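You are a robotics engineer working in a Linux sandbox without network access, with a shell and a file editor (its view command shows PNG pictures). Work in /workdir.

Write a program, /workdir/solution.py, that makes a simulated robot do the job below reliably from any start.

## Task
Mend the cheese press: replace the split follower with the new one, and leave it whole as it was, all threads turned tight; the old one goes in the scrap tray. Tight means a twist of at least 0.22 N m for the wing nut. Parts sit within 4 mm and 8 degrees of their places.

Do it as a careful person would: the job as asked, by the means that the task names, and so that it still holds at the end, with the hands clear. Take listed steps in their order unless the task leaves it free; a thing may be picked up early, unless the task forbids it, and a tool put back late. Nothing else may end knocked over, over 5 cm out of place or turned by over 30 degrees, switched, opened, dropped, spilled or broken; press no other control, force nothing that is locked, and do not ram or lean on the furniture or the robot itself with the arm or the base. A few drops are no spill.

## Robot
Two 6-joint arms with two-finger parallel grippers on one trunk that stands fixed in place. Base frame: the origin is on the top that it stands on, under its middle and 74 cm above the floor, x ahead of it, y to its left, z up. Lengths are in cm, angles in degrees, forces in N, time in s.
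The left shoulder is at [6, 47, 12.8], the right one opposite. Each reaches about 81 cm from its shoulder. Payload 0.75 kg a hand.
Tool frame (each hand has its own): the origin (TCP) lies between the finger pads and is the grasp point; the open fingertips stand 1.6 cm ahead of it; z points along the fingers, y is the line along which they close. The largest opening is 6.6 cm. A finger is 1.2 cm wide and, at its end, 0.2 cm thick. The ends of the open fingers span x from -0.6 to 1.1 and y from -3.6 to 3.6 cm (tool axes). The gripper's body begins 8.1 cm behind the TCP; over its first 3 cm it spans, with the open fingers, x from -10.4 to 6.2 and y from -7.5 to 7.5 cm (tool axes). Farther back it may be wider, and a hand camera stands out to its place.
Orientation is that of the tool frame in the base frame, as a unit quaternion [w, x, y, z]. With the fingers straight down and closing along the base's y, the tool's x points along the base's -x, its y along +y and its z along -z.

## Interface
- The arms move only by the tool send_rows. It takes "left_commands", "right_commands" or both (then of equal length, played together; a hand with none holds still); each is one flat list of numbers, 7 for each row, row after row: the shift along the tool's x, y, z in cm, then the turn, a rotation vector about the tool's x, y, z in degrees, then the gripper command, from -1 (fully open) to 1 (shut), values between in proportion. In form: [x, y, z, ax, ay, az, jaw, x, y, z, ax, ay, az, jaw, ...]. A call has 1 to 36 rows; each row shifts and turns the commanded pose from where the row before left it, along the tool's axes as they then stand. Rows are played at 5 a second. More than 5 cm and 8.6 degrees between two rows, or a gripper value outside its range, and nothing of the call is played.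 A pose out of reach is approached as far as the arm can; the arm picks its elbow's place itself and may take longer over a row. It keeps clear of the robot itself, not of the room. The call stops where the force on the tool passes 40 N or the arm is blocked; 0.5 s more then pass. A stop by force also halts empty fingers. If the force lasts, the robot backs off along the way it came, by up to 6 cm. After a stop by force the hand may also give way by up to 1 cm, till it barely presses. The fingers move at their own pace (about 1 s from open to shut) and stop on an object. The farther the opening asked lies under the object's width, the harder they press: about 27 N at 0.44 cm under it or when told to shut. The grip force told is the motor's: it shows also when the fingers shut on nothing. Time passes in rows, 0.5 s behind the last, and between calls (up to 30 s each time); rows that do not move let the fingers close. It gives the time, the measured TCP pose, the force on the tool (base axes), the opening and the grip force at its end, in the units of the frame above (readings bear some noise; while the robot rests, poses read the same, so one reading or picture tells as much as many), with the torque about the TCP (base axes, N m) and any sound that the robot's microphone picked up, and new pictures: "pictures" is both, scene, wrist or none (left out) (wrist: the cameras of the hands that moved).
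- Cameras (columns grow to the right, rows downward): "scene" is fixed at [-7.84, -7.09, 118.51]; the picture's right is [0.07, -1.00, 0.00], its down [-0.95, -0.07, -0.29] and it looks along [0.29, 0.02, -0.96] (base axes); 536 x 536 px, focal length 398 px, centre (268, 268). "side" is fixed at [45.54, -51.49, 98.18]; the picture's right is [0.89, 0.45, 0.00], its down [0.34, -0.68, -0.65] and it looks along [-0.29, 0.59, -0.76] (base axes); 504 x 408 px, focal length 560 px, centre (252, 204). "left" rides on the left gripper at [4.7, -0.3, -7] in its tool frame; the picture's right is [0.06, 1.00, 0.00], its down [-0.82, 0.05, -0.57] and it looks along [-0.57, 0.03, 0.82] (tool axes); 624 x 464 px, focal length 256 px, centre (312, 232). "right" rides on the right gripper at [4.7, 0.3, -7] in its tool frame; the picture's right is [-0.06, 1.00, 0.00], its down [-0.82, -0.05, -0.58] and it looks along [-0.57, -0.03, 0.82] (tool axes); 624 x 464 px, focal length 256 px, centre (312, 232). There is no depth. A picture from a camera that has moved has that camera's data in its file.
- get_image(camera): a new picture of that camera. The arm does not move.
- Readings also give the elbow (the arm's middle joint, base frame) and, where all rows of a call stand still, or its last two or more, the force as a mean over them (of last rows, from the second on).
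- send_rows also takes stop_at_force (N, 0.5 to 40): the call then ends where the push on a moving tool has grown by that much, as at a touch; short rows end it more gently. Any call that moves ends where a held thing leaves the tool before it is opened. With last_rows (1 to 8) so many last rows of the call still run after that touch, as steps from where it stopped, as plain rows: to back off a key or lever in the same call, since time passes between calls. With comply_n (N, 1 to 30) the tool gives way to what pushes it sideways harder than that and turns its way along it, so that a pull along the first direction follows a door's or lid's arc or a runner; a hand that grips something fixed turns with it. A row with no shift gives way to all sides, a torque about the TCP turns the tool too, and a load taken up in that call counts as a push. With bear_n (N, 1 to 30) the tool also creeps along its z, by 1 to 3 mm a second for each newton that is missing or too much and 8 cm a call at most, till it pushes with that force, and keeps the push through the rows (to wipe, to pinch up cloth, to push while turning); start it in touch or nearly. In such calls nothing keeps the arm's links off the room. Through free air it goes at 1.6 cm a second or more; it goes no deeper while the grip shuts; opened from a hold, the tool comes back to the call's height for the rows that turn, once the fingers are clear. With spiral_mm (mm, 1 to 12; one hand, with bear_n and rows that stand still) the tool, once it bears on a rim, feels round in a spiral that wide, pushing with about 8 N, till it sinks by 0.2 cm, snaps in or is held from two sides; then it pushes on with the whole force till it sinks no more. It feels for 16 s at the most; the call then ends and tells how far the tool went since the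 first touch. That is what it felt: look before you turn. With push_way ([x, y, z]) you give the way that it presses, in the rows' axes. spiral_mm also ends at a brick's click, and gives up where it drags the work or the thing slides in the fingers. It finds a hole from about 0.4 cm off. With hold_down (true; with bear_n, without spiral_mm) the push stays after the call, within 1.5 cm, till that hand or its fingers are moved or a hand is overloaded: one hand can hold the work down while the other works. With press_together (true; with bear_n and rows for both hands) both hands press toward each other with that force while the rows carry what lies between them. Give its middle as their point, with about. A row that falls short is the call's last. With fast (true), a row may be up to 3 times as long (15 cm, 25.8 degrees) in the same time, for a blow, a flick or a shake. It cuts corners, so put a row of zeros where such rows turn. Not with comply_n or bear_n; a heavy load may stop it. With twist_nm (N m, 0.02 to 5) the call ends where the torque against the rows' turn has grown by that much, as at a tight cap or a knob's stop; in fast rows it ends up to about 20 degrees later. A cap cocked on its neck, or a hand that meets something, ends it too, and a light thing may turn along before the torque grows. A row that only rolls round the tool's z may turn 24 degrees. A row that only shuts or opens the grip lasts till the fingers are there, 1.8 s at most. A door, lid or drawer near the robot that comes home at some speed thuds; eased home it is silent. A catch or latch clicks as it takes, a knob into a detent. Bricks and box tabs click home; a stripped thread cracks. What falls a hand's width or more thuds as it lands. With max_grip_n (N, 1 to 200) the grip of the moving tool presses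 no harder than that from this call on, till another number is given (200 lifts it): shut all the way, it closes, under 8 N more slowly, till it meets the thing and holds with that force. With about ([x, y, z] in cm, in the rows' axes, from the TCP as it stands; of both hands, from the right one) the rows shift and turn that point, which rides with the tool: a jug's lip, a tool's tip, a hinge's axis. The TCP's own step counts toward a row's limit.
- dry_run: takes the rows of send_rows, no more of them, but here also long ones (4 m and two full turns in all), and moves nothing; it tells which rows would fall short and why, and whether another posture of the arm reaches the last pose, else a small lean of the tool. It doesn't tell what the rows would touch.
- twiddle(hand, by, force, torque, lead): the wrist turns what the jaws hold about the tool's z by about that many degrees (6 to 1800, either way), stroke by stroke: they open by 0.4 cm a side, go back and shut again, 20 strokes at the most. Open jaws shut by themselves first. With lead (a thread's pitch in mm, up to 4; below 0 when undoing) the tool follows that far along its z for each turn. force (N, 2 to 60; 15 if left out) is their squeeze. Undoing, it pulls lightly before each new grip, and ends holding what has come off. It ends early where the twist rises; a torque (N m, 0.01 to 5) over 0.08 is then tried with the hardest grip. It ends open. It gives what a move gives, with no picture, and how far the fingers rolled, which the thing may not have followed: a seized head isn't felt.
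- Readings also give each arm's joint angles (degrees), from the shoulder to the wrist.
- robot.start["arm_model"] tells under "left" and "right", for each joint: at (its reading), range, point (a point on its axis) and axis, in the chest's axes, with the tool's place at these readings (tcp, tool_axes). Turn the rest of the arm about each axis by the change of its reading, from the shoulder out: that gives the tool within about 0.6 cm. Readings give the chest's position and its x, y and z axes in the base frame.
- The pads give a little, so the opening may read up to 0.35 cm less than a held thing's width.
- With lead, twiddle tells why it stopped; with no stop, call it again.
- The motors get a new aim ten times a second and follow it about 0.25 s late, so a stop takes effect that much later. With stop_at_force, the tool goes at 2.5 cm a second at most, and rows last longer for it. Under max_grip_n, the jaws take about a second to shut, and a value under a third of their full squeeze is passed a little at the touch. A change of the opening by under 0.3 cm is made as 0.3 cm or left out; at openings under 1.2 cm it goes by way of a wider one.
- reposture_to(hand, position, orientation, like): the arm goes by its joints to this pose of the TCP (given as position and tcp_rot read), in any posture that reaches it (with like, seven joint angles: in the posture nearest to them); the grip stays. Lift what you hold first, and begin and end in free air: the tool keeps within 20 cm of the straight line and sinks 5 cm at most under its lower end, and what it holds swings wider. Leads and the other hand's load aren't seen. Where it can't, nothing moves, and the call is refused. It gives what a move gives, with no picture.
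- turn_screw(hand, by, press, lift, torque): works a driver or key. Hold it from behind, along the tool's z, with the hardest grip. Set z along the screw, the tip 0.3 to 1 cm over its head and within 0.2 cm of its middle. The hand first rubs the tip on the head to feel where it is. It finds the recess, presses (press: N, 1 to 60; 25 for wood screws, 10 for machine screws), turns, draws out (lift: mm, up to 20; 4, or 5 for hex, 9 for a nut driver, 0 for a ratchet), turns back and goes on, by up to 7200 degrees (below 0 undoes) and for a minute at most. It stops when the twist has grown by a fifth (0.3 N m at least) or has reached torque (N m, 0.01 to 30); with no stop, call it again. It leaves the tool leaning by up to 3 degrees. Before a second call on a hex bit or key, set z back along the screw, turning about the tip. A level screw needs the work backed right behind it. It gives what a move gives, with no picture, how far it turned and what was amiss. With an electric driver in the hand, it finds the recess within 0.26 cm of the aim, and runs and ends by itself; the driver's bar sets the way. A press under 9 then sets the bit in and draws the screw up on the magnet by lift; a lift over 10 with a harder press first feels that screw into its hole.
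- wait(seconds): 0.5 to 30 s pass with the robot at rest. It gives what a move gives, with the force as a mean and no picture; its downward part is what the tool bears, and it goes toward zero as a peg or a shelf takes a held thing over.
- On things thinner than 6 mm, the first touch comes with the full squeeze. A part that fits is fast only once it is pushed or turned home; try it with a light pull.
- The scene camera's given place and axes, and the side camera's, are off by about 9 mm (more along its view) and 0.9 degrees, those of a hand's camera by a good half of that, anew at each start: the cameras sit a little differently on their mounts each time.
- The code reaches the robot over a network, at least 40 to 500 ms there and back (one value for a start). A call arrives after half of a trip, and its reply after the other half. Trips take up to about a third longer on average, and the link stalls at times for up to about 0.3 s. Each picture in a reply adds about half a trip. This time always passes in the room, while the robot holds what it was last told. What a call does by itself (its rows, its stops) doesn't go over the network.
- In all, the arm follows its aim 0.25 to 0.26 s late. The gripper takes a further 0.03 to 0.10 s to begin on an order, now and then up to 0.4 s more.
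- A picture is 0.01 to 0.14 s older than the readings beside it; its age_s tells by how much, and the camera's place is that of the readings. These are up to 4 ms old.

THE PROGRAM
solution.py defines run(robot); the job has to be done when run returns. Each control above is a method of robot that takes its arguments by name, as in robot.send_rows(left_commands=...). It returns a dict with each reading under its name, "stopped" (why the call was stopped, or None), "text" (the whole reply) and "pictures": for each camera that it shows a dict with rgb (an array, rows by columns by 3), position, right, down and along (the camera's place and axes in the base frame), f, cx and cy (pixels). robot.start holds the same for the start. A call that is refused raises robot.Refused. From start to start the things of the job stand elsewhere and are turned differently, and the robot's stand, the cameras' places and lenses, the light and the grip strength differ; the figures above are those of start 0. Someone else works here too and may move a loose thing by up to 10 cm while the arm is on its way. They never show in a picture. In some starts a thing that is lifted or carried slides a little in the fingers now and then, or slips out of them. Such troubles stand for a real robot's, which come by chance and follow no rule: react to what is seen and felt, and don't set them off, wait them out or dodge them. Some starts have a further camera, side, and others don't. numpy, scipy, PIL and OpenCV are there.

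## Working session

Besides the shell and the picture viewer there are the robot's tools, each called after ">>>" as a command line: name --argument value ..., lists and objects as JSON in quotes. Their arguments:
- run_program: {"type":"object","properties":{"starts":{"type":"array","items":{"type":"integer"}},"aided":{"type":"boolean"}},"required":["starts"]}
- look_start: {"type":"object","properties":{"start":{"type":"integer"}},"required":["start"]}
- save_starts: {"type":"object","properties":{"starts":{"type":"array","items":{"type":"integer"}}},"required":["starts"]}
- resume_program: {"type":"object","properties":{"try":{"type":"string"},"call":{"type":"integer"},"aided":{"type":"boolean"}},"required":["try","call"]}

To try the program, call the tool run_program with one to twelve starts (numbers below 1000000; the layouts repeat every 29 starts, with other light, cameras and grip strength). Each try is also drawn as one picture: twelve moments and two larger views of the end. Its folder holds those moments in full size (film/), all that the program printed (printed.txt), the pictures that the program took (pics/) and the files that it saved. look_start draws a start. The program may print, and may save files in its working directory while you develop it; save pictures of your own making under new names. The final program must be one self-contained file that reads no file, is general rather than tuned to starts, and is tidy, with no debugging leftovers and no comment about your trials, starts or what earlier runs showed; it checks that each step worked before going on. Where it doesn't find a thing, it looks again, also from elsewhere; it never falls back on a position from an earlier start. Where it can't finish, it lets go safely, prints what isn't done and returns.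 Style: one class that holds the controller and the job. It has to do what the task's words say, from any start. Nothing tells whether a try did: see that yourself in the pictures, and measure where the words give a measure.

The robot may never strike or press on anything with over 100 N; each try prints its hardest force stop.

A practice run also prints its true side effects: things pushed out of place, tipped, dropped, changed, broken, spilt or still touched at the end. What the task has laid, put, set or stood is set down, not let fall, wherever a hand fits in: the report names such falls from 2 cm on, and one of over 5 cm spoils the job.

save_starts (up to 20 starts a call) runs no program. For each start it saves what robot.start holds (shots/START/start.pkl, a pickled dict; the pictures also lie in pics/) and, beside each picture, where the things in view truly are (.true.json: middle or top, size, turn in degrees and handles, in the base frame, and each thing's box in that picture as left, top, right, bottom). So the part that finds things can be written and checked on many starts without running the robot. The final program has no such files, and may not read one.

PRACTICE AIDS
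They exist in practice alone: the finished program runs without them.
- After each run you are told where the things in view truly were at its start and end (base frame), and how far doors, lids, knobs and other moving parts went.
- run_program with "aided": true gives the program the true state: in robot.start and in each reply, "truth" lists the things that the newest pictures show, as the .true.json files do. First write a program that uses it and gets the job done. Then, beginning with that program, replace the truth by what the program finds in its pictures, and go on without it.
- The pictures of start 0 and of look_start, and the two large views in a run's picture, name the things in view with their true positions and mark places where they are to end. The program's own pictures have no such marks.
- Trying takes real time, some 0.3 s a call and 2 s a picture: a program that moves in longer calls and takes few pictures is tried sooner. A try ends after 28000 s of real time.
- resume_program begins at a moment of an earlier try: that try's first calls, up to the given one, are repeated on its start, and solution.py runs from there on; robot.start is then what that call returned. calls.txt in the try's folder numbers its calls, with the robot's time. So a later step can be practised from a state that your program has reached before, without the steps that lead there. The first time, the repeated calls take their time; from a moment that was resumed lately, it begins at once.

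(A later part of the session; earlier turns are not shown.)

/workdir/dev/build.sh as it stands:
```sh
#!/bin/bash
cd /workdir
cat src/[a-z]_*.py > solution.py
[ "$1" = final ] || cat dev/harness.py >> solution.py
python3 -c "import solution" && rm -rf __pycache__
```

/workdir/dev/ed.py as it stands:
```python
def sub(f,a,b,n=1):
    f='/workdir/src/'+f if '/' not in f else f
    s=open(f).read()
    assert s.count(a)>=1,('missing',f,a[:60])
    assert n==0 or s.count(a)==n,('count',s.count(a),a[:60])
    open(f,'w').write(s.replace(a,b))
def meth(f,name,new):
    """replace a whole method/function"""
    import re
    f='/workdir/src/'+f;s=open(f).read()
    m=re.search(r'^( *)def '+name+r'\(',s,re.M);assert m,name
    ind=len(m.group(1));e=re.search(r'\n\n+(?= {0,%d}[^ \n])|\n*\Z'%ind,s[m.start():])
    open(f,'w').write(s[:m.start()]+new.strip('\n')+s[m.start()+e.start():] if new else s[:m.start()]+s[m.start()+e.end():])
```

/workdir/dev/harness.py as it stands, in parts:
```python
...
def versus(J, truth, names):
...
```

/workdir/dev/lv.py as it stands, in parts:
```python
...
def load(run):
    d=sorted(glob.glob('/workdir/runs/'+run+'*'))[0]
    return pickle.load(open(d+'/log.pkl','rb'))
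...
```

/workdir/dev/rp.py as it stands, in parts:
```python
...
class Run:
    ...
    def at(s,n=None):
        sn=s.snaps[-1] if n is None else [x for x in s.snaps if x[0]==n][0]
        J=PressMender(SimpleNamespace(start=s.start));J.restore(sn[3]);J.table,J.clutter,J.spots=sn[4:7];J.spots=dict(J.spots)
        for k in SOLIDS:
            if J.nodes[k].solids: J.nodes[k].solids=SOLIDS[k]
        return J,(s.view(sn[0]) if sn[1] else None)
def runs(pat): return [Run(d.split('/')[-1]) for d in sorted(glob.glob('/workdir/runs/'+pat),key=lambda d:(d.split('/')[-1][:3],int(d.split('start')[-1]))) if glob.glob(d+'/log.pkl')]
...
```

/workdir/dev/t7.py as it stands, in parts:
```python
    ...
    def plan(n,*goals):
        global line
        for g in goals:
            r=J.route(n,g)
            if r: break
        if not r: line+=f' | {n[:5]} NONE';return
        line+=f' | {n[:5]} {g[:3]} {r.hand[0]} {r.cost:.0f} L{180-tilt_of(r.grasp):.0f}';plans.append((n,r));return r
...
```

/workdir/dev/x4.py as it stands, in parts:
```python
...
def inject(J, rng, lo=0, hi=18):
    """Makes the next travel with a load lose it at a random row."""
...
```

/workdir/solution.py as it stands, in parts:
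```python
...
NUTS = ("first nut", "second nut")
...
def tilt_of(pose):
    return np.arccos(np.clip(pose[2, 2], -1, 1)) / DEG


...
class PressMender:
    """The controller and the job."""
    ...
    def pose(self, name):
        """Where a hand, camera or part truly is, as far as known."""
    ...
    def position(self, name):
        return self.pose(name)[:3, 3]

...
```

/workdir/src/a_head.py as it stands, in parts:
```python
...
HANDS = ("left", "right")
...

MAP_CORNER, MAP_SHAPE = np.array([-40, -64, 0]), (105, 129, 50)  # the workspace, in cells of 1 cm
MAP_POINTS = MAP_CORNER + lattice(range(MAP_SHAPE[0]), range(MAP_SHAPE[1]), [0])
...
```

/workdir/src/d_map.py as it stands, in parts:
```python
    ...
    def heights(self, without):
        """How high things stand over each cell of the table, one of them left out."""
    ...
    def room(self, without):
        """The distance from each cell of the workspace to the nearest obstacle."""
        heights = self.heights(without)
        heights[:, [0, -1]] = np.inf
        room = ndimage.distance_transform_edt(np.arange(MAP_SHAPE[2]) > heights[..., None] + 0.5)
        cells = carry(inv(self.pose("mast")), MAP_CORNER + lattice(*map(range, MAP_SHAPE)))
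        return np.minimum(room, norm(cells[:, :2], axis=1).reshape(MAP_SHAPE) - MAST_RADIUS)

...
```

View /tmp/a.png

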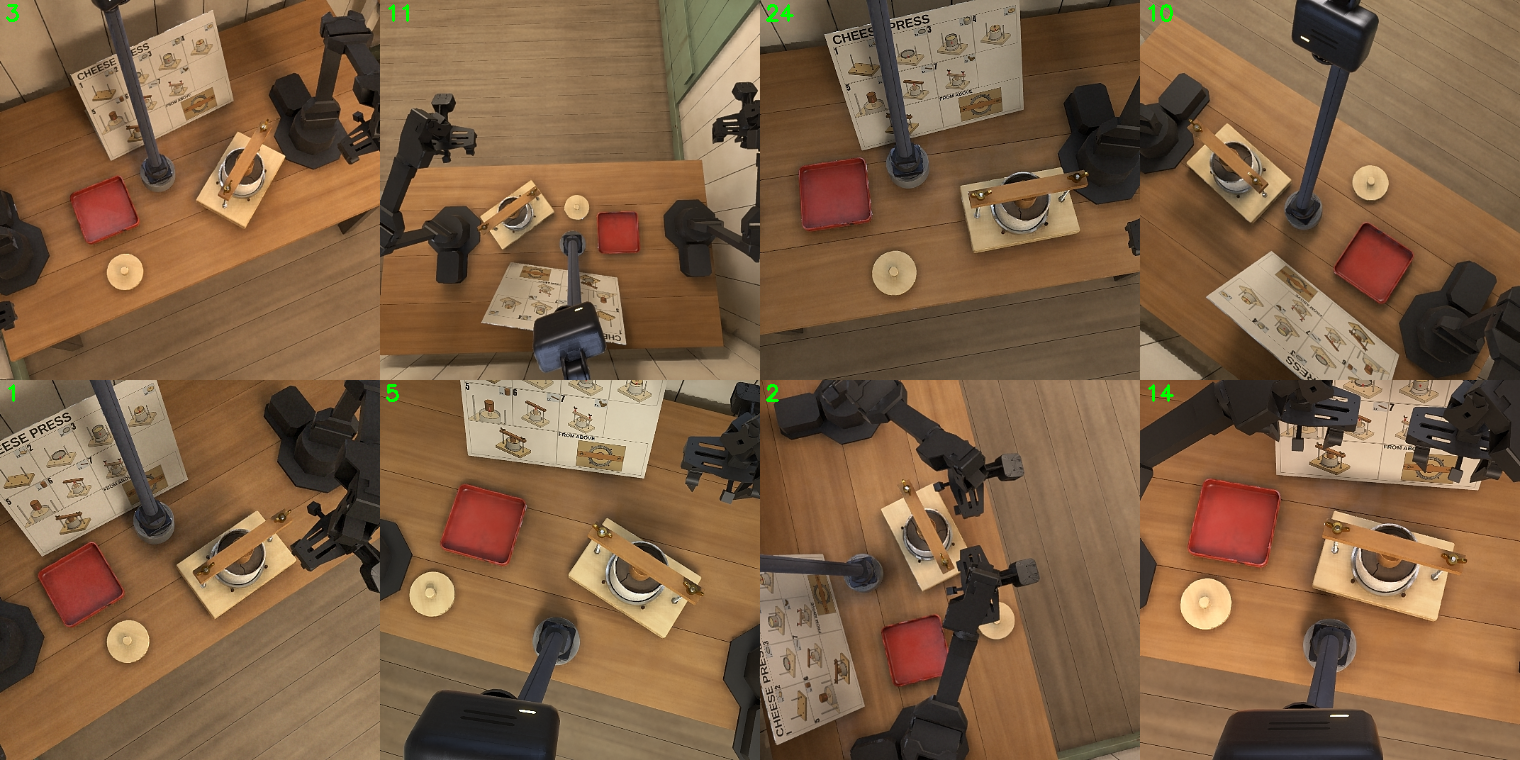

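```bash
cd /workdir/dev; python3 - <<'EOF'
import json,glob,numpy as np
for k in range(29):
    T=json.load(open(glob.glob(f'/workdir/shots/{k}/pics/*scene.true.json')[0]))
    T=T if isinstance(T,list) else [v for v in T.values() if isinstance(v,list)][0]
    if k==11: print([t['name'] for t in T])
    print(k,[(t['name'][:6],t.get('centre',t.get('top'))[:2],t['yaw']) for t in T if any(w in t['name'] for w in('table','sheet','base','card','scrap','wall','instr','bench'))])
EOF
```

```text
0 [('press ', [10.6, 21.1], 28.0), ('scrap', [4.0, -18.0], 90.0)]
1 [('press ', [19.6, 11.7], 93.0), ('scrap', [4.0, -23.0], 90.0)]
2 [('press ', [19.0, 5.5], 103.0), ('scrap', [9.0, -23.0], 90.0), ('scrap ', [9.0, -23.0], 90.0)]
3 [('press ', [10.9, 21.6], 127.0), ('scrap', [4.0, -18.0], 90.0)]
4 [('press ', [17.8, -5.9], -88.0), ('scrap', [21.0, 23.0], -90.0), ('scrap ', [21.0, 23.0], -90.0)]
5 [('press ', [18.2, -12.9], -108.0), ('scrap', [21.0, 23.0], -90.0), ('scrap ', [21.0, 23.0], -90.0)]
6 [('press ', [17.7, 16.9], 68.0), ('scrap', [9.0, -23.0], 90.0)]
7 [('press ', [12.0, 20.8], 48.0), ('scrap', [4.0, -18.0], 90.0)]
8 [('press ', [9.8, 20.5], 26.0), ('scrap', [4.0, -18.0], 90.0)]
9 [('press ', [16.5, 10.5], 89.0), ('scrap', [4.0, -18.0], 90.0)]
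10 [('press ', [1.3, -20.8], -98.0), ('scrap', [1.0, 23.0], -90.0)]
['press base', 'whey pan', 'cheese mould', 'new follower', 'pusher block', 'press bar', 'wing nut', 'wing nut', 'split follower', 'scrap']
11 [('press ', [12.2, 21.6], 125.0), ('scrap', [4.0, -18.0], 90.0)]
12 [('press ', [19.0, -6.1], -71.0), ('scrap', [21.0, 23.0], -90.0), ('scrap ', [21.0, 23.0], -90.0)]
13 [('press ', [10.7, 22.0], 148.0), ('scrap', [9.0, -23.0], 90.0)]
14 [('press ', [17.6, -7.7], -96.0), ('scrap', [21.0, 23.0], -90.0), ('scrap ', [21.0, 23.0], -90.0)]
15 [('press ', [11.2, 22.1], 158.0), ('scrap', [4.0, -18.0], 90.0)]
16 [('press ', [16.1, 21.6], 80.0), ('scrap', [9.0, -23.0], 90.0)]
17 [('press ', [19.6, 8.3], 77.0), ('scrap', [4.0, -18.0], 90.0), ('scrap ', [4.0, -18.0], 90.0)]
18 [('press ', [22.8, 19.4], 104.0), ('scrap', [9.0, -18.0], 90.0)]
19 [('press ', [9.9, 21.2], 127.0), ('scrap', [4.0, -18.0], 90.0)]
20 [('press ', [15.8, 20.2], 108.0), ('scrap', [4.0, -18.0], 90.0)]
21 [('press ', [6.8, 21.6], 154.0), ('scrap', [4.0, -18.0], 90.0)]
22 [('press ', [10.9, 26.2], 32.0), ('scrap', [4.0, -18.0], 90.0)]
23 [('press ', [6.3, 21.6], 60.0), ('scrap', [4.0, -18.0], 90.0)]
24 [('press ', [14.8, 24.0], 92.0), ('scrap', [4.0, -18.0], 90.0)]
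25 [('press ', [20.3, 16.2], 84.0), ('scrap', [4.0, -18.0], 90.0)]
26 [('press ', [19.3, -5.4], -111.0), ('scrap', [21.0, 23.0], -90.0), ('scrap ', [21.0, 23.0], -90.0)]
27 [('press ', [16.5, 8.0], 87.0), ('scrap', [4.0, -18.0], 90.0)]
28 [('press ', [18.1, 16.3], 75.0), ('scrap', [9.0, -23.0], 90.0)]
```

```bash
cd /workdir/src; sed -i 's/np.array(\[-40, -64, 0\]), (105, 129, 50)/np.array([-40, -67, 0]), (105, 135, 50)/' a_head.py; cd ../dev; python3 - <<'EOF'
from ed import *
sub('/workdir/dev/rp.py',"J.spots=dict(J.spots)\n","J.spots=dict(J.spots)\n        pad=(MAP_SHAPE[1]-J.table.shape[1])//2;J.table,J.clutter=(np.pad(m,((0,0),(pad,pad))) for m in (J.table,J.clutter))\n        if sn[1] in HANDS: J.hand=sn[1]\n")
sub('d_map.py',"        heights[:, [0, -1]] = np.inf\n","        heights[:, [0, -1]] = np.inf  # there may be walls beyond the shoulders\n")
EOF
export OMP_NUM_THREADS=1; time python3 t17.py; time python3 fd.py bar
```

```text
0 0.94 1.00 0.87 0.96 0.99 | l 5/-31 5/23 5/73 5/-81 | r 5/33 5/-21 5/-71 5/82 1.1 1.6 1.4 9s
1 0.88 0.95 0.83 0.96 1.00 | l 5/-7 5/44 5/-57 5/91 | r 5/29 5/-26 5/80 5/-77 0.6 0.6 0.6 9s
2 1.00 1.00 0.90 0.67 0.64 | l 5/-3 5/47 5/-52 5/94 | r 5/30 5/-26 5/80 5/-78 1.9 1.9 2.0 9s
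3 0.97 0.92 0.86 0.95 1.00 | l 5/-33 5/22 5/73 5/-83 | r 5/31 5/-22 5/80 5/-72 0.8 0.7 0.7 10s
4 0.97 0.98 0.85 0.86 0.89 | r 5/1 5/-48 5/51 5/-95 | l 5/-21 5/33 5/-71 5/82 0.3 0.3 0.2 9s
5 0.57 0.57 0.57 the left hand's camera doesn't show its fingers 22.3 31.1 29.5 1s
6 0.89 0.83 0.85 0.93 0.92 | l 5/-23 5/29 5/-72 5/78 | r 5/28 5/-28 5/79 5/-79 1.4 1.7 1.5 9s
7 0.94 0.97 0.84 0.71 1.00 | l 5/-32 5/21 5/72 5/-82 | r 5/31 5/-23 5/80 5/-73 1.0 1.3 1.0 9s
8 1.00 0.92 0.84 0.89 1.00 | l 5/-27 5/27 5/-77 5/77 | r 5/30 5/-24 5/79 5/-74 0.6 0.9 0.7 9s
9 0.98 0.99 0.83 0.73 1.00 | l 5/-19 5/32 5/-68 5/81 | r 5/30 5/-23 5/79 5/-73 1.1 1.0 1.1 10s
10 0.77 0.94 0.87 0.91 1.00 | r 5/23 5/-31 5/74 5/-80 | l 5/-41 5/14 5/66 5/-90 0.3 0.5 0.4 9s
11 0.88 0.99 0.91 0.96 0.99 | l 5/-16 5/38 5/-67 5/87 | r 5/29 5/-24 5/79 5/-74 0.6 1.0 0.8 10s
12 0.95 0.95 0.87 0.66 0.88 | r 5/5 5/-45 5/54 5/-92 | l 5/-21 5/32 5/-71 5/81 1.6 1.7 1.6 8s
13 0.95 0.95 0.91 0.87 1.00 | l 5/-31 5/23 5/74 5/-81 | r 5/32 5/-24 5/-75 5/82 1.1 1.9 1.4 9s
14 1.00 0.97 0.86 0.85 0.96 | r 5/1 5/-49 5/51 5/-95 | l 5/-21 5/32 5/-71 5/82 0.2 0.3 0.2 9s
15 0.96 1.00 0.87 0.70 1.00 | l 5/-31 5/23 5/74 5/-81 | r 5/29 5/-24 5/79 5/-74 0.4 0.7 0.7 9s
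16 1.00 0.95 0.83 0.80 1.00 | l 5/-27 5/26 5/-77 5/76 | r 5/29 5/-26 5/80 5/-77 0.6 0.8 0.8 10s
17 0.88 0.88 0.83 0.92 1.00 | l 5/-5 5/45 5/-55 5/92 | r 5/31 5/-22 5/-72 5/81 0.4 0.4 0.6 9s
18 1.00 0.89 0.83 0.85 1.00 | l 5/-20 5/32 5/-70 5/81 | r 5/24 5/-29 5/74 5/-78 0.4 0.1 0.2 9s
19 0.94 0.98 0.84 0.77 1.00 | l 5/-27 5/27 5/-77 5/77 | r 5/28 5/-25 5/78 5/-75 0.5 1.0 0.8 9s
20 1.00 0.87 0.82 0.92 1.00 | l 5/-23 5/30 5/-74 5/79 | r 5/31 5/-23 5/80 5/-73 0.3 0.7 0.5 10s
21 0.96 0.98 0.85 0.85 1.00 | l 5/-37 5/18 5/69 5/-86 | r 5/31 5/-22 5/80 5/-72 0.8 0.3 0.7 9s
22 0.95 0.94 0.81 0.73 0.97 | l 5/-18 5/37 5/-70 5/87 | r 5/34 5/-20 5/-71 5/83 2.3 2.5 2.3 8s
23 0.84 0.91 0.85 0.86 1.00 | l 5/-24 5/30 5/-75 5/80 | r 5/35 5/-18 5/-69 5/84 2.1 2.0 2.0 8s
24 0.97 0.96 0.86 0.78 1.00 | l 5/-25 5/30 5/-76 5/80 | r 5/29 5/-24 5/79 5/-74 0.2 0.7 0.5 9s
25 0.89 0.96 0.84 0.95 1.00 | l 5/-13 5/39 5/-63 5/86 | r 5/33 5/-20 5/-71 5/82 0.9 0.8 0.8 10s
26 0.94 1.00 0.89 0.75 1.00 | r 5/3 5/-46 5/53 5/-93 | l 5/-23 5/30 5/-73 5/80 0.7 1.1 1.1 8s
27 0.86 0.97 0.84 0.88 1.00 | l 5/-0 5/-50 5/50 5/-96 | r 5/30 5/-23 5/80 5/-73 0.4 0.6 0.6 8s
28 0.92 0.94 0.84 0.91 1.00 | l 5/-26 5/26 5/-75 5/75 | r 5/30 5/-25 5/80 5/-77 0.6 1.1 1.0 9s
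29:214  bar    t  0 z15.2 | 0.38 d9.9 z-15.2 t  0 | 0.23 d9.9 z-15.8 t  0 | 0.23 d9.9 z-15.1 t  0
34:240  bar    t 90 z 0.0 | 0.32 d0.5 z+0.1 t  4 | 0.15 d7.6 z-0.7 t  1 | 0.30 d0.7 z+0.1 t  4
35:238  bar    t  0 z 0.0 | 0.65 d0.1 z+0.1 t  1
35:255  bar    t180 z 0.0 | 0.60 d0.1 z+0.1 t  1 | 0.61 d0.0 z+0.2 t  1 | 0.75 d0.1 z+0.1 t  0 | CLOSE 0.44 d0.1 z+0.1 t  0
36:213  bar    t  0 z 0.0 | 0.54 d0.2 z+0.8 t  3
36:230  bar    t  0 z 0.0 | 0.41 d0.1 z+0.7 t  2
36:251  bar    t  0 z11.4 | 0.23 d7.2 z-11.4 t  0 | 0.17 d9.9 z-11.4 t  0 | 0.35 d9.9 z-11.4 t  0
37:207  bar    t 90 z 0.0 | 0.13 d1.5 z-0.7 t  0 | 0.21 d0.4 z-1.2 t  3 | 0.26 d0.5 z-0.4 t  0
40:208  bar    t  0 z15.2 | 0.63 d9.9 z-15.2 t  1 | 0.23 d9.9 z-15.2 t  0 | 0.38 d9.9 z-15.2 t  0 | CLOSE 0.15 d9.9 z-15.2 t  1
43:225  bar    t  0 z 0.0 | 0.69 d0.2 z+0.2 t  0
43:242  bar    t  0 z 0.0 | 0.71 d0.2 z+0.1 t  0
43:260  bar    t  0 z 0.0 | 0.73 d0.2 z+0.1 t  0
44:225  bar    t  0 z15.2 | 0.20 d9.0 z-15.2 t  0 | 0.37 d9.9 z-15.2 t  0 | 0.50 d9.9 z-15.3 t  1
45:220  bar    t  0 z 0.0 | 0.62 d0.2 z+0.2 t  1
45:237  bar    t  0 z 0.0 | 0.71 d0.2 z+0.3 t  1
49:210  bar    t  0 z 0.0 | 0.69 d0.1 z+0.3 t  2
49:227  bar    t  0 z 0.0 | 0.69 d0.2 z+0.3 t  2
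49:245  bar    t  0 z 0.0 | 0.69 d0.1 z+0.3 t  2
53:231  bar    t  7 z28.6 | 0.41 d9.9 z-30.0 t  0 | 0.38 d9.9 z-30.0 t  0 | 0.31 d9.9 z-30.6 t  1
57:212  bar    t  7 z 0.0 | 0.68 d0.3 z-0.1 t  3 | 0.83 d0.1 z+0.1 t  5 | 0.70 d0.1 z-0.4 t  4 | CLOSE 0.70 d0.1 z+0.0 t  5
real	2m19.778s
user	4m7.416s
sys	0m5.778s

real	0m35.095s
user	1m1.658s
sys	0m0.739s
```

```bash
cd /workdir/dev; cat > x6.py <<'EOF'
_mend = PressMender.mend
def mend(J):
    R = J.robot; rng = np.random.default_rng(int(abs(R.start['pictures']['scene']['position'][0]) * 1000)); inject(J, rng)
    take, route = J.take, J.route; count = defaultdict(int)
    def wrapped(name, plan):
        print('TAKE', len(R.calls), name, vars(plan.hold), 'to', plan.parent, plan.local[:3, 3], 'tilt %.0f' % tilt_of(J.pose(name)))
        take(name, plan); count[name] += 1
        if count[name] == 1 and name in DROPS: J.armed = True
    J.take = wrapped
    seek = J.seek
    def wrapped(name):
        try: seek(name)
        finally: print('SOUGHT', len(R.calls), versus(J, R.truth, [name]), J.nodes[name].parent, J.position(name))
    J.seek = wrapped
    _mend(J)
PressMender.mend = mend
DROPS = (*NUTS, 'block')
EOF
sed -i 's/< 1300/< 1500/' harness.py; ./build.sh; cat x4.py x6.py >> ../solution.py; cd ..; python3 -c "import solution"; rm -rf __pycache__; cat dev/ev.py dev/show.sh dev/ov.py
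```

```text
from rp import *
import re
for R in runs(sys.argv[1]):
    txt=open(R.dir+'/printed.txt').read();m=re.search(r'MENDED at call (\d+)',txt);n=int(m.group(1)) if m else len(R.calls)
    Ts=[c[2]['truth'] for c in R.calls[:n] if c[0]=='send_rows' and c[2].get('truth')];s=''
    if Ts:
        T=Ts[-1];B=[t for t in T if t['name']=='press base'][0];P=inv(upright((*B['centre'][:2],0),B['yaw']))
        for t in T:
            z={'whey pan':3.8,'cheese mould':7.4,'new follower':10.5,'pusher block':12.7,'press bar':16.1,'wing nut':18.2}.get(t['name'])
            if z:
                c=carry(P,t['centre'])
                if 'nut' in t['name']: c[0]=abs(c[0])-10
                s+=' %s %.2f%s'%(t['name'].split()[-1][:3],norm(c-(0,0,z)),'/t%d'%t['tilt'] if t['tilt'] else '')
    print(R.name,'OK ' if 'is mended' in txt else 'FAIL',n,s,'searches',txt.count('SEARCH')-3)
    for l in txt.split('\n'):
        if l.startswith(('!!!!','PROBE')): print('     ',l.replace('!!!! ','').replace(" where it should be","")[:230])
    for i,c in enumerate(R.calls[:n],1):
        for l in c[2]['text'].split('\n'):
            if 'sound' in l or 'heard' in l: print('      SOUND',i,c[3],l[:100])
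#!/bin/bash
# show.sh run from to [name]
python3 - "$@" <<'PY'
import sys,re,glob
run,a,b=sys.argv[1],int(sys.argv[2]),int(sys.argv[3]);names=sys.argv[4:];n=0
for l in open(glob.glob('/workdir/runs/'+run)[0]+'/printed.txt'):
    l=l.rstrip();m=re.match(r' *(?:FIT )?(\d+) ',l)
    if m: n=int(m.group(1))
    if not a<=n<=b or not l.strip(): continue
    if 'FIT' in l:
        p=l.split(' | ');d=eval(p[0][p[0].index('{'):])
        l=p[0][:p[0].index('{')]+' '.join(f'{k[:5].strip()}:{v*100:.0f}' for k,v in d.items())+' '+' '.join(x for x in p[1:] if x.startswith(tuple(names+['base'])))
    print(re.sub(r' +',' ',l).replace('bring/','').replace('[ ','[').replace(' ]',']'))
PY
from rp import *
# ov.py cols run:call,call ...   overlay of the model as the run had it after that picture
ims=[]
for a in sys.argv[2:]:
    r,ns=a.split(':');R=Run(r)
    for n in map(int,ns.split(',')):
        J,v=R.at(n)
        if n in R.after: J.restore(R.after[n])
        else: J.recognise(v,[v.eye.split()[0]])
        ims.append(cv2.resize(draw(J,v,1,None,f'{r} {n}'),(468,348),interpolation=cv2.INTER_AREA))
grid(ims,int(sys.argv[1]))
```

>>> run_program --starts '[29,31,33,35,38,40,43,45,47,51,53,59]' --aided true

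```text
start 29: the program ran to its end; ended at 677 s after 370 calls; force stops 0; side effects: none; picture: runs/018_start29/film.png
truly, at the start (base frame, cm): press base middle [10.6, 21.1, 9.3], turned 28.0 degrees; whey pan middle [10.6, 21.1, 3.8], turned 28.0 degrees; cheese mould middle [10.6, 21.1, 7.4], turned 28.0 degrees; new follower middle [25.0, -5.3, 1.6], turned -116.0 degrees; pusher block middle [10.6, 21.1, 12.7], turned 28.0 degrees; press bar middle [10.6, 21.1, 16.1], turned 28.0 degrees; wing nut middle [1.8, 16.3, 18.2], turned 28.0 degrees; wing nut middle [19.4, 25.8, 18.2], turned 28.0 degrees; split follower middle [10.6, 21.1, 10.5], turned 28.0 degrees; scrap top [4.0, -18.0, 0.4], turned 90.0 degrees
truly, at the end (base frame, cm): press base middle [10.6, 21.1, 9.3], turned 28.0 degrees; whey pan middle [10.6, 21.1, 3.8], turned 28.0 degrees; cheese mould middle [10.6, 21.1, 7.4], turned 28.0 degrees; new follower middle [10.5, 21.1, 10.5], turned -161.0 degrees; pusher block middle [-8.5, 33.9, 2.5], turned 57.0 degrees; press bar middle [27.7, 39.7, 0.9], turned 89.0 degrees; wing nut middle [28.6, 14.8, 1.2], turned 89.0 degrees; wing nut middle [23.5, 9.9, 1.2], turned 119.0 degrees; split follower middle [5.1, -20.0, 2.0], turned 167.0 degrees; scrap top [4.0, -18.0, 0.4], turned 90.0 degrees

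start 31: the program ran to its end; ended at 763 s after 390 calls; force stops 0; side effects: none; picture: runs/018_start31/film.png
truly, at the start (base frame, cm): press base middle [19.0, 5.5, 9.3], turned 103.0 degrees; whey pan middle [19.0, 5.5, 3.8], turned 103.0 degrees; cheese mould middle [19.0, 5.5, 7.4], turned 103.0 degrees; new follower middle [31.2, -20.5, 1.6], turned 18.0 degrees; pusher block middle [19.0, 5.5, 12.7], turned 103.0 degrees; press bar middle [19.0, 5.5, 16.1], turned 103.0 degrees; wing nut middle [21.2, -4.2, 18.2], turned 103.0 degrees; wing nut middle [16.7, 15.2, 18.2], turned 103.0 degrees; split follower middle [19.0, 5.5, 10.5], turned 103.0 degrees; scrap top [9.0, -23.0, 0.4], turned 90.0 degrees; scrap tray middle [9.0, -23.0, 1.3], turned 90.0 degrees
truly, at the end (base frame, cm): press base middle [19.0, 5.5, 9.3], turned 103.0 degrees; whey pan middle [19.0, 5.5, 3.8], turned 103.0 degrees; cheese mould middle [19.0, 5.5, 7.4], turned 103.0 degrees; new follower middle [31.2, -20.5, 1.6], turned 18.0 degrees; pusher block middle [20.5, 39.9, 2.4], turned 125.0 degrees; press bar middle [28.8, 30.1, 0.9], turned 105.0 degrees; wing nut middle [25.0, -31.3, 1.2], turned 179.0 degrees; wing nut middle [19.5, 29.2, 1.2], turned -61.0 degrees; split follower middle [19.1, 5.5, 10.5], turned 103.0 degrees; scrap top [9.0, -23.0, 0.4], turned 90.0 degrees; scrap tray middle [9.0, -23.0, 1.3], turned 90.0 degrees

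start 33: the program ran to its end; ended at 1227 s after 631 calls; force stops 0; side effects: none; picture: runs/018_start33/film.png
truly, at the start (base frame, cm): press base middle [17.8, -5.9, 9.3], turned -88.0 degrees; whey pan middle [17.8, -5.9, 3.8], turned -88.0 degrees; cheese mould middle [17.8, -5.9, 7.4], turned -88.0 degrees; new follower middle [4.4, 28.4, 1.6], turned 64.0 degrees; pusher block middle [17.8, -5.9, 12.7], turned -88.0 degrees; press bar middle [17.8, -5.9, 16.1], turned -88.0 degrees; wing nut middle [17.5, 4.1, 18.2], turned -88.0 degrees; wing nut middle [18.1, -15.9, 18.2], turned -88.0 degrees; split follower middle [17.8, -5.9, 10.5], turned -88.0 degrees; scrap top [21.0, 23.0, 0.4], turned -90.0 degrees; leaflet middle [45.7, 3.3, 13.3], turned -94.0 degrees; scrap tray middle [21.0, 23.0, 1.3], turned -90.0 degrees
truly, at the end (base frame, cm): press base middle [17.8, -5.9, 9.3], turned -88.0 degrees; whey pan middle [17.8, -5.9, 3.8], turned -88.0 degrees; cheese mould middle [17.8, -5.8, 7.4], turned -88.0 degrees; new follower middle [17.8, -5.8, 10.5], turned 125.0 degrees; pusher block middle [17.8, -6.0, 12.7], turned -68.0 degrees; press bar middle [17.9, -5.8, 16.1], turned -88.0 degrees; wing nut middle [17.5, 4.1, 18.2], turned 92.0 degrees; wing nut middle [18.2, -15.9, 18.2], turned 50.0 degrees; split follower middle [21.2, 23.1, 2.0], turned -90.0 degrees; scrap top [21.0, 23.0, 0.4], turned -90.0 degrees; scrap tray middle [21.0, 23.0, 1.3], turned -90.0 degrees

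start 35: the program ran to its end; ended at 581 s after 273 calls; force stops 0; side effects: none; picture: runs/018_start35/film.png
truly, at the start (base frame, cm): press base middle [17.7, 16.9, 9.3], turned 68.0 degrees; whey pan middle [17.7, 16.9, 3.8], turned 68.0 degrees; cheese mould middle [17.7, 16.9, 7.4], turned 68.0 degrees; new follower middle [29.3, -27.5, 1.6], turned 134.0 degrees; pusher block middle [17.7, 16.9, 12.7], turned 68.0 degrees; press bar middle [17.7, 16.9, 16.1], turned 68.0 degrees; wing nut middle [13.9, 7.6, 18.2], turned 68.0 degrees; wing nut middle [21.5, 26.2, 18.2], turned 68.0 degrees; split follower middle [17.7, 16.9, 10.5], turned 68.0 degrees; scrap top [9.0, -23.0, 0.4], turned 90.0 degrees
truly, at the end (base frame, cm): press base middle [17.6, 17.0, 9.3], turned 67.0 degrees; whey pan middle [17.6, 16.9, 3.8], turned 67.0 degrees; cheese mould middle [17.6, 16.9, 7.4], turned 67.0 degrees; new follower middle [29.3, -27.5, 1.6], turned 134.0 degrees; pusher block middle [17.6, 16.9, 12.7], turned 67.0 degrees; press bar middle [17.7, 16.9, 16.1], turned 67.0 degrees; wing nut middle [-0.3, 26.1, 0.9], turned -167.0 degrees; wing nut middle [31.9, 7.7, 1.2], turned 105.0 degrees; split follower middle [17.6, 16.9, 10.5], turned 67.0 degrees; scrap top [9.0, -23.0, 0.4], turned 90.0 degrees; leaflet middle [-17.3, -8.7, 13.3], turned 85.0 degrees; scrap tray middle [9.0, -23.0, 1.3], turned 90.0 degrees

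start 38: the program ran to its end; ended at 408 s after 186 calls; force stops 0; side effects: none; picture: runs/018_start38/film.png
truly, at the start (base frame, cm): press base middle [16.5, 10.5, 9.3], turned 89.0 degrees; whey pan middle [16.5, 10.5, 3.8], turned 89.0 degrees; cheese mould middle [16.5, 10.5, 7.4], turned 89.0 degrees; new follower middle [25.0, -14.1, 1.6], turned 83.0 degrees; pusher block middle [16.5, 10.5, 12.7], turned 89.0 degrees; press bar middle [16.5, 10.5, 16.1], turned 89.0 degrees; wing nut middle [16.4, 0.5, 18.2], turned 89.0 degrees; wing nut middle [16.7, 20.5, 18.2], turned 89.0 degrees; split follower middle [16.5, 10.5, 10.5], turned 89.0 degrees; scrap top [4.0, -18.0, 0.4], turned 90.0 degrees
truly, at the end (base frame, cm): press base middle [16.5, 10.5, 9.3], turned 89.0 degrees; whey pan middle [16.5, 10.5, 3.8], turned 89.0 degrees; cheese mould middle [16.5, 10.5, 7.4], turned 89.0 degrees; new follower middle [25.0, -14.1, 1.6], turned 83.0 degrees; pusher block middle [16.5, 10.5, 12.7], turned 89.0 degrees; press bar middle [16.5, 10.5, 16.1], turned 89.0 degrees; wing nut middle [23.3, 32.8, 0.8], turned -133.0 degrees; wing nut middle [16.7, 20.5, 18.2], turned 89.0 degrees; split follower middle [16.5, 10.5, 10.5], turned 89.0 degrees; scrap top [4.0, -18.0, 0.4], turned 90.0 degrees

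start 40: the program ran to its end; ended at 415 s after 212 calls; force stops 0; side effects: none; picture: runs/018_start40/film.png
truly, at the start (base frame, cm): press base middle [12.2, 21.6, 9.3], turned 125.0 degrees; whey pan middle [12.2, 21.6, 3.8], turned 125.0 degrees; cheese mould middle [12.2, 21.6, 7.4], turned 125.0 degrees; new follower middle [14.4, -2.1, 1.6], turned 178.0 degrees; pusher block middle [12.2, 21.6, 12.7], turned 125.0 degrees; press bar middle [12.2, 21.6, 16.1], turned 125.0 degrees; wing nut middle [17.9, 13.4, 18.2], turned 125.0 degrees; wing nut middle [6.5, 29.8, 18.2], turned 125.0 degrees; split follower middle [12.2, 21.6, 10.5], turned 125.0 degrees; scrap top [4.0, -18.0, 0.4], turned 90.0 degrees
truly, at the end (base frame, cm): press base middle [12.2, 21.6, 9.3], turned 125.0 degrees; whey pan middle [12.2, 21.6, 3.8], turned 125.0 degrees; cheese mould middle [12.2, 21.6, 7.4], turned 125.0 degrees; new follower middle [14.4, -2.1, 1.6], turned 178.0 degrees; pusher block middle [12.2, 21.6, 12.7], turned 125.0 degrees; press bar middle [12.2, 21.6, 16.1], turned 125.0 degrees; wing nut middle [25.1, 55.1, 1.2], turned 1.0 degrees; wing nut middle [12.1, 30.3, 4.2], turned -96.0 degrees; split follower middle [12.2, 21.6, 10.5], turned 125.0 degrees; scrap top [4.0, -18.0, 0.4], turned 90.0 degrees

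start 43: the program ran to its end; ended at 342 s after 150 calls; force stops 3, the hardest at 50 N; side effects: none; picture: runs/018_start43/film.png
truly, at the start (base frame, cm): press base middle [17.6, -7.7, 9.3], turned -96.0 degrees; whey pan middle [17.6, -7.7, 3.8], turned -96.0 degrees; cheese mould middle [17.6, -7.7, 7.4], turned -96.0 degrees; new follower middle [4.0, 25.2, 1.6], turned 31.0 degrees; pusher block middle [17.6, -7.7, 12.7], turned -96.0 degrees; press bar middle [17.6, -7.7, 16.1], turned -96.0 degrees; wing nut middle [18.5, 2.2, 18.2], turned -96.0 degrees; wing nut middle [16.6, -17.7, 18.2], turned -96.0 degrees; split follower middle [17.6, -7.7, 10.5], turned -96.0 degrees; scrap top [21.0, 23.0, 0.4], turned -90.0 degrees; leaflet middle [44.6, -2.9, 13.3], turned -84.0 degrees; scrap tray middle [21.0, 23.0, 1.3], turned -90.0 degrees
truly, at the end (base frame, cm): press base middle [17.6, -7.7, 9.3], turned -95.0 degrees; whey pan middle [17.6, -7.7, 3.8], turned -95.0 degrees; cheese mould middle [17.6, -7.7, 7.4], turned -95.0 degrees; new follower middle [4.0, 25.2, 1.6], turned 31.0 degrees; pusher block middle [17.6, -7.7, 12.7], turned -95.0 degrees; press bar middle [17.6, -7.7, 16.1], turned -95.0 degrees; wing nut middle [25.6, 28.1, 1.2], turned 126.0 degrees; wing nut middle [16.6, -17.7, 18.2], turned -95.0 degrees; split follower middle [17.6, -7.7, 10.5], turned -95.0 degrees; scrap top [21.3, 22.7, 0.4], turned -91.0 degrees; scrap tray middle [21.3, 22.7, 1.3], turned -91.0 degrees

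start 45: the program ran to its end; ended at 342 s after 149 calls; force stops 0; side effects: none; picture: runs/018_start45/film.png
truly, at the start (base frame, cm): press base middle [16.1, 21.6, 9.3], turned 80.0 degrees; whey pan middle [16.1, 21.6, 3.8], turned 80.0 degrees; cheese mould middle [16.1, 21.6, 7.4], turned 80.0 degrees; new follower middle [29.3, -25.3, 1.6], turned 151.0 degrees; pusher block middle [16.1, 21.6, 12.7], turned 80.0 degrees; press bar middle [16.1, 21.6, 16.1], turned 80.0 degrees; wing nut middle [14.4, 11.8, 18.2], turned 80.0 degrees; wing nut middle [17.8, 31.5, 18.2], turned 80.0 degrees; split follower middle [16.1, 21.6, 10.5], turned 80.0 degrees; scrap top [9.0, -23.0, 0.4], turned 90.0 degrees
truly, at the end (base frame, cm): press base middle [16.1, 21.6, 9.3], turned 80.0 degrees; whey pan middle [16.1, 21.6, 3.8], turned 80.0 degrees; cheese mould middle [16.1, 21.6, 7.4], turned 80.0 degrees; new follower middle [29.3, -25.3, 1.6], turned 151.0 degrees; pusher block middle [16.1, 21.6, 12.7], turned 80.0 degrees; press bar middle [16.1, 21.6, 16.1], turned 80.0 degrees; wing nut middle [14.4, 11.8, 18.2], turned 80.0 degrees; wing nut middle [34.1, 41.0, 0.8], turned -70.0 degrees; split follower middle [16.1, 21.6, 10.5], turned 80.0 degrees; scrap top [9.0, -23.0, 0.4], turned 90.0 degrees; scrap tray middle [9.0, -23.0, 1.3], turned 90.0 degrees

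start 47: the program ran to its end; ended at 469 s after 223 calls; force stops 0; side effects: none; picture: runs/018_start47/film.png
truly, at the start (base frame, cm): press base middle [22.8, 19.4, 9.3], turned 104.0 degrees; whey pan middle [22.8, 19.4, 3.8], turned 104.0 degrees; cheese mould middle [22.8, 19.4, 7.4], turned 104.0 degrees; new follower middle [26.9, -7.9, 1.6], turned 86.0 degrees; pusher block middle [22.8, 19.4, 12.7], turned 104.0 degrees; press bar middle [22.8, 19.4, 16.1], turned 104.0 degrees; wing nut middle [25.2, 9.7, 18.2], turned 104.0 degrees; wing nut middle [20.4, 29.1, 18.2], turned 104.0 degrees; split follower middle [22.8, 19.4, 10.5], turned 104.0 degrees; scrap top [9.0, -18.0, 0.4], turned 90.0 degrees
truly, at the end (base frame, cm): press base middle [22.8, 19.4, 9.3], turned 104.0 degrees; whey pan middle [22.8, 19.4, 3.8], turned 104.0 degrees; cheese mould middle [22.8, 19.4, 7.4], turned 104.0 degrees; new follower middle [26.9, -7.9, 1.6], turned 86.0 degrees; pusher block middle [22.8, 19.4, 12.7], turned 104.0 degrees; press bar middle [22.8, 19.4, 16.1], turned 104.0 degrees; wing nut middle [29.0, 42.1, 0.8], turned -106.0 degrees; wing nut middle [20.4, 29.1, 18.2], turned 104.0 degrees; split follower middle [22.8, 19.4, 10.5], turned 104.0 degrees; scrap top [9.0, -18.0, 0.4], turned 90.0 degrees

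start 51: the program ran to its end; ended at 306 s after 123 calls; force stops 0; side effects: cp nut1 on the floor; picture: runs/018_start51/film.png
truly, at the start (base frame, cm): press base middle [10.9, 26.2, 9.3], turned 32.0 degrees; whey pan middle [10.9, 26.2, 3.8], turned 32.0 degrees; cheese mould middle [10.9, 26.2, 7.4], turned 32.0 degrees; new follower middle [20.2, 4.0, 1.6], turned 87.0 degrees; pusher block middle [10.9, 26.2, 12.7], turned 32.0 degrees; press bar middle [10.9, 26.2, 16.1], turned 32.0 degrees; wing nut middle [2.5, 20.8, 18.2], turned 32.0 degrees; wing nut middle [19.4, 31.5, 18.2], turned 32.0 degrees; split follower middle [10.9, 26.2, 10.5], turned 32.0 degrees; scrap top [4.0, -18.0, 0.4], turned 90.0 degrees
truly, at the end (base frame, cm): press base middle [10.9, 26.2, 9.3], turned 33.0 degrees; whey pan middle [10.9, 26.2, 3.8], turned 33.0 degrees; cheese mould middle [10.9, 26.2, 7.4], turned 33.0 degrees; new follower middle [20.2, 4.0, 1.6], turned 87.0 degrees; pusher block middle [10.9, 26.2, 12.7], turned 33.0 degrees; press bar middle [10.9, 26.2, 16.1], turned 33.0 degrees; wing nut middle [2.5, 20.8, 18.2], turned 33.0 degrees; wing nut middle [47.4, -62.3, -72.8], turned 165.0 degrees; split follower middle [10.9, 26.2, 10.5], turned 32.0 degrees; scrap top [4.0, -18.0, 0.4], turned 90.0 degrees

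start 53: the program ran to its end; ended at 601 s after 308 calls; force stops 0; side effects: none; picture: runs/018_start53/film.png
truly, at the start (base frame, cm): press base middle [14.8, 24.0, 9.3], turned 92.0 degrees; whey pan middle [14.8, 24.0, 3.8], turned 92.0 degrees; cheese mould middle [14.8, 24.0, 7.4], turned 92.0 degrees; new follower middle [24.7, -6.5, 1.6], turned -131.0 degrees; pusher block middle [14.8, 24.0, 12.7], turned 92.0 degrees; press bar middle [14.8, 24.0, 16.1], turned 92.0 degrees; wing nut middle [15.1, 14.0, 18.2], turned 92.0 degrees; wing nut middle [14.4, 34.0, 18.2], turned 92.0 degrees; split follower middle [14.8, 24.0, 10.5], turned 92.0 degrees; scrap top [4.0, -18.0, 0.4], turned 90.0 degrees
truly, at the end (base frame, cm): press base middle [10.9, 23.3, 9.3], turned 114.0 degrees; whey pan middle [11.0, 23.5, 3.8], turned 113.0 degrees; cheese mould middle [11.0, 23.6, 7.4], turned 113.0 degrees; new follower middle [24.7, -6.5, 1.6], turned -131.0 degrees; pusher block middle [22.1, 25.9, 2.4], turned -1.0 degrees; press bar middle [27.1, 35.0, 0.9], turned 90.0 degrees; wing nut middle [26.1, 8.0, 1.2], turned 119.0 degrees; wing nut middle [23.4, 52.8, 1.2], turned 29.0 degrees; split follower middle [11.0, 23.6, 10.5], turned 113.0 degrees; scrap top [4.0, -18.0, 0.4], turned 90.0 degrees

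start 59: the program ran to its end; ended at 425 s after 214 calls; force stops 0; side effects: none; picture: runs/018_start59/film.png
truly, at the start (base frame, cm): press base middle [19.6, 11.7, 9.3], turned 93.0 degrees; whey pan middle [19.6, 11.7, 3.8], turned 93.0 degrees; cheese mould middle [19.6, 11.7, 7.4], turned 93.0 degrees; new follower middle [21.8, -20.4, 1.6], turned 35.0 degrees; pusher block middle [19.6, 11.7, 12.7], turned 93.0 degrees; press bar middle [19.6, 11.7, 16.1], turned 93.0 degrees; wing nut middle [20.2, 1.7, 18.2], turned 93.0 degrees; wing nut middle [19.1, 21.6, 18.2], turned 93.0 degrees; split follower middle [19.6, 11.7, 10.5], turned 93.0 degrees; scrap top [4.0, -23.0, 0.4], turned 90.0 degrees
truly, at the end (base frame, cm): press base middle [19.6, 11.7, 9.3], turned 93.0 degrees; whey pan middle [19.6, 11.7, 3.8], turned 93.0 degrees; cheese mould middle [19.6, 11.7, 7.4], turned 93.0 degrees; new follower middle [21.8, -20.4, 1.6], turned 35.0 degrees; pusher block middle [19.6, 11.6, 12.7], turned 93.0 degrees; press bar middle [19.6, 11.6, 16.1], turned 93.0 degrees; wing nut middle [29.6, 13.9, 1.2], turned 80.0 degrees; wing nut middle [25.6, 34.0, 1.2], turned -30.0 degrees; split follower middle [19.6, 11.6, 10.5], turned 93.0 degrees; scrap top [4.0, -23.0, 0.4], turned 90.0 degrees
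```

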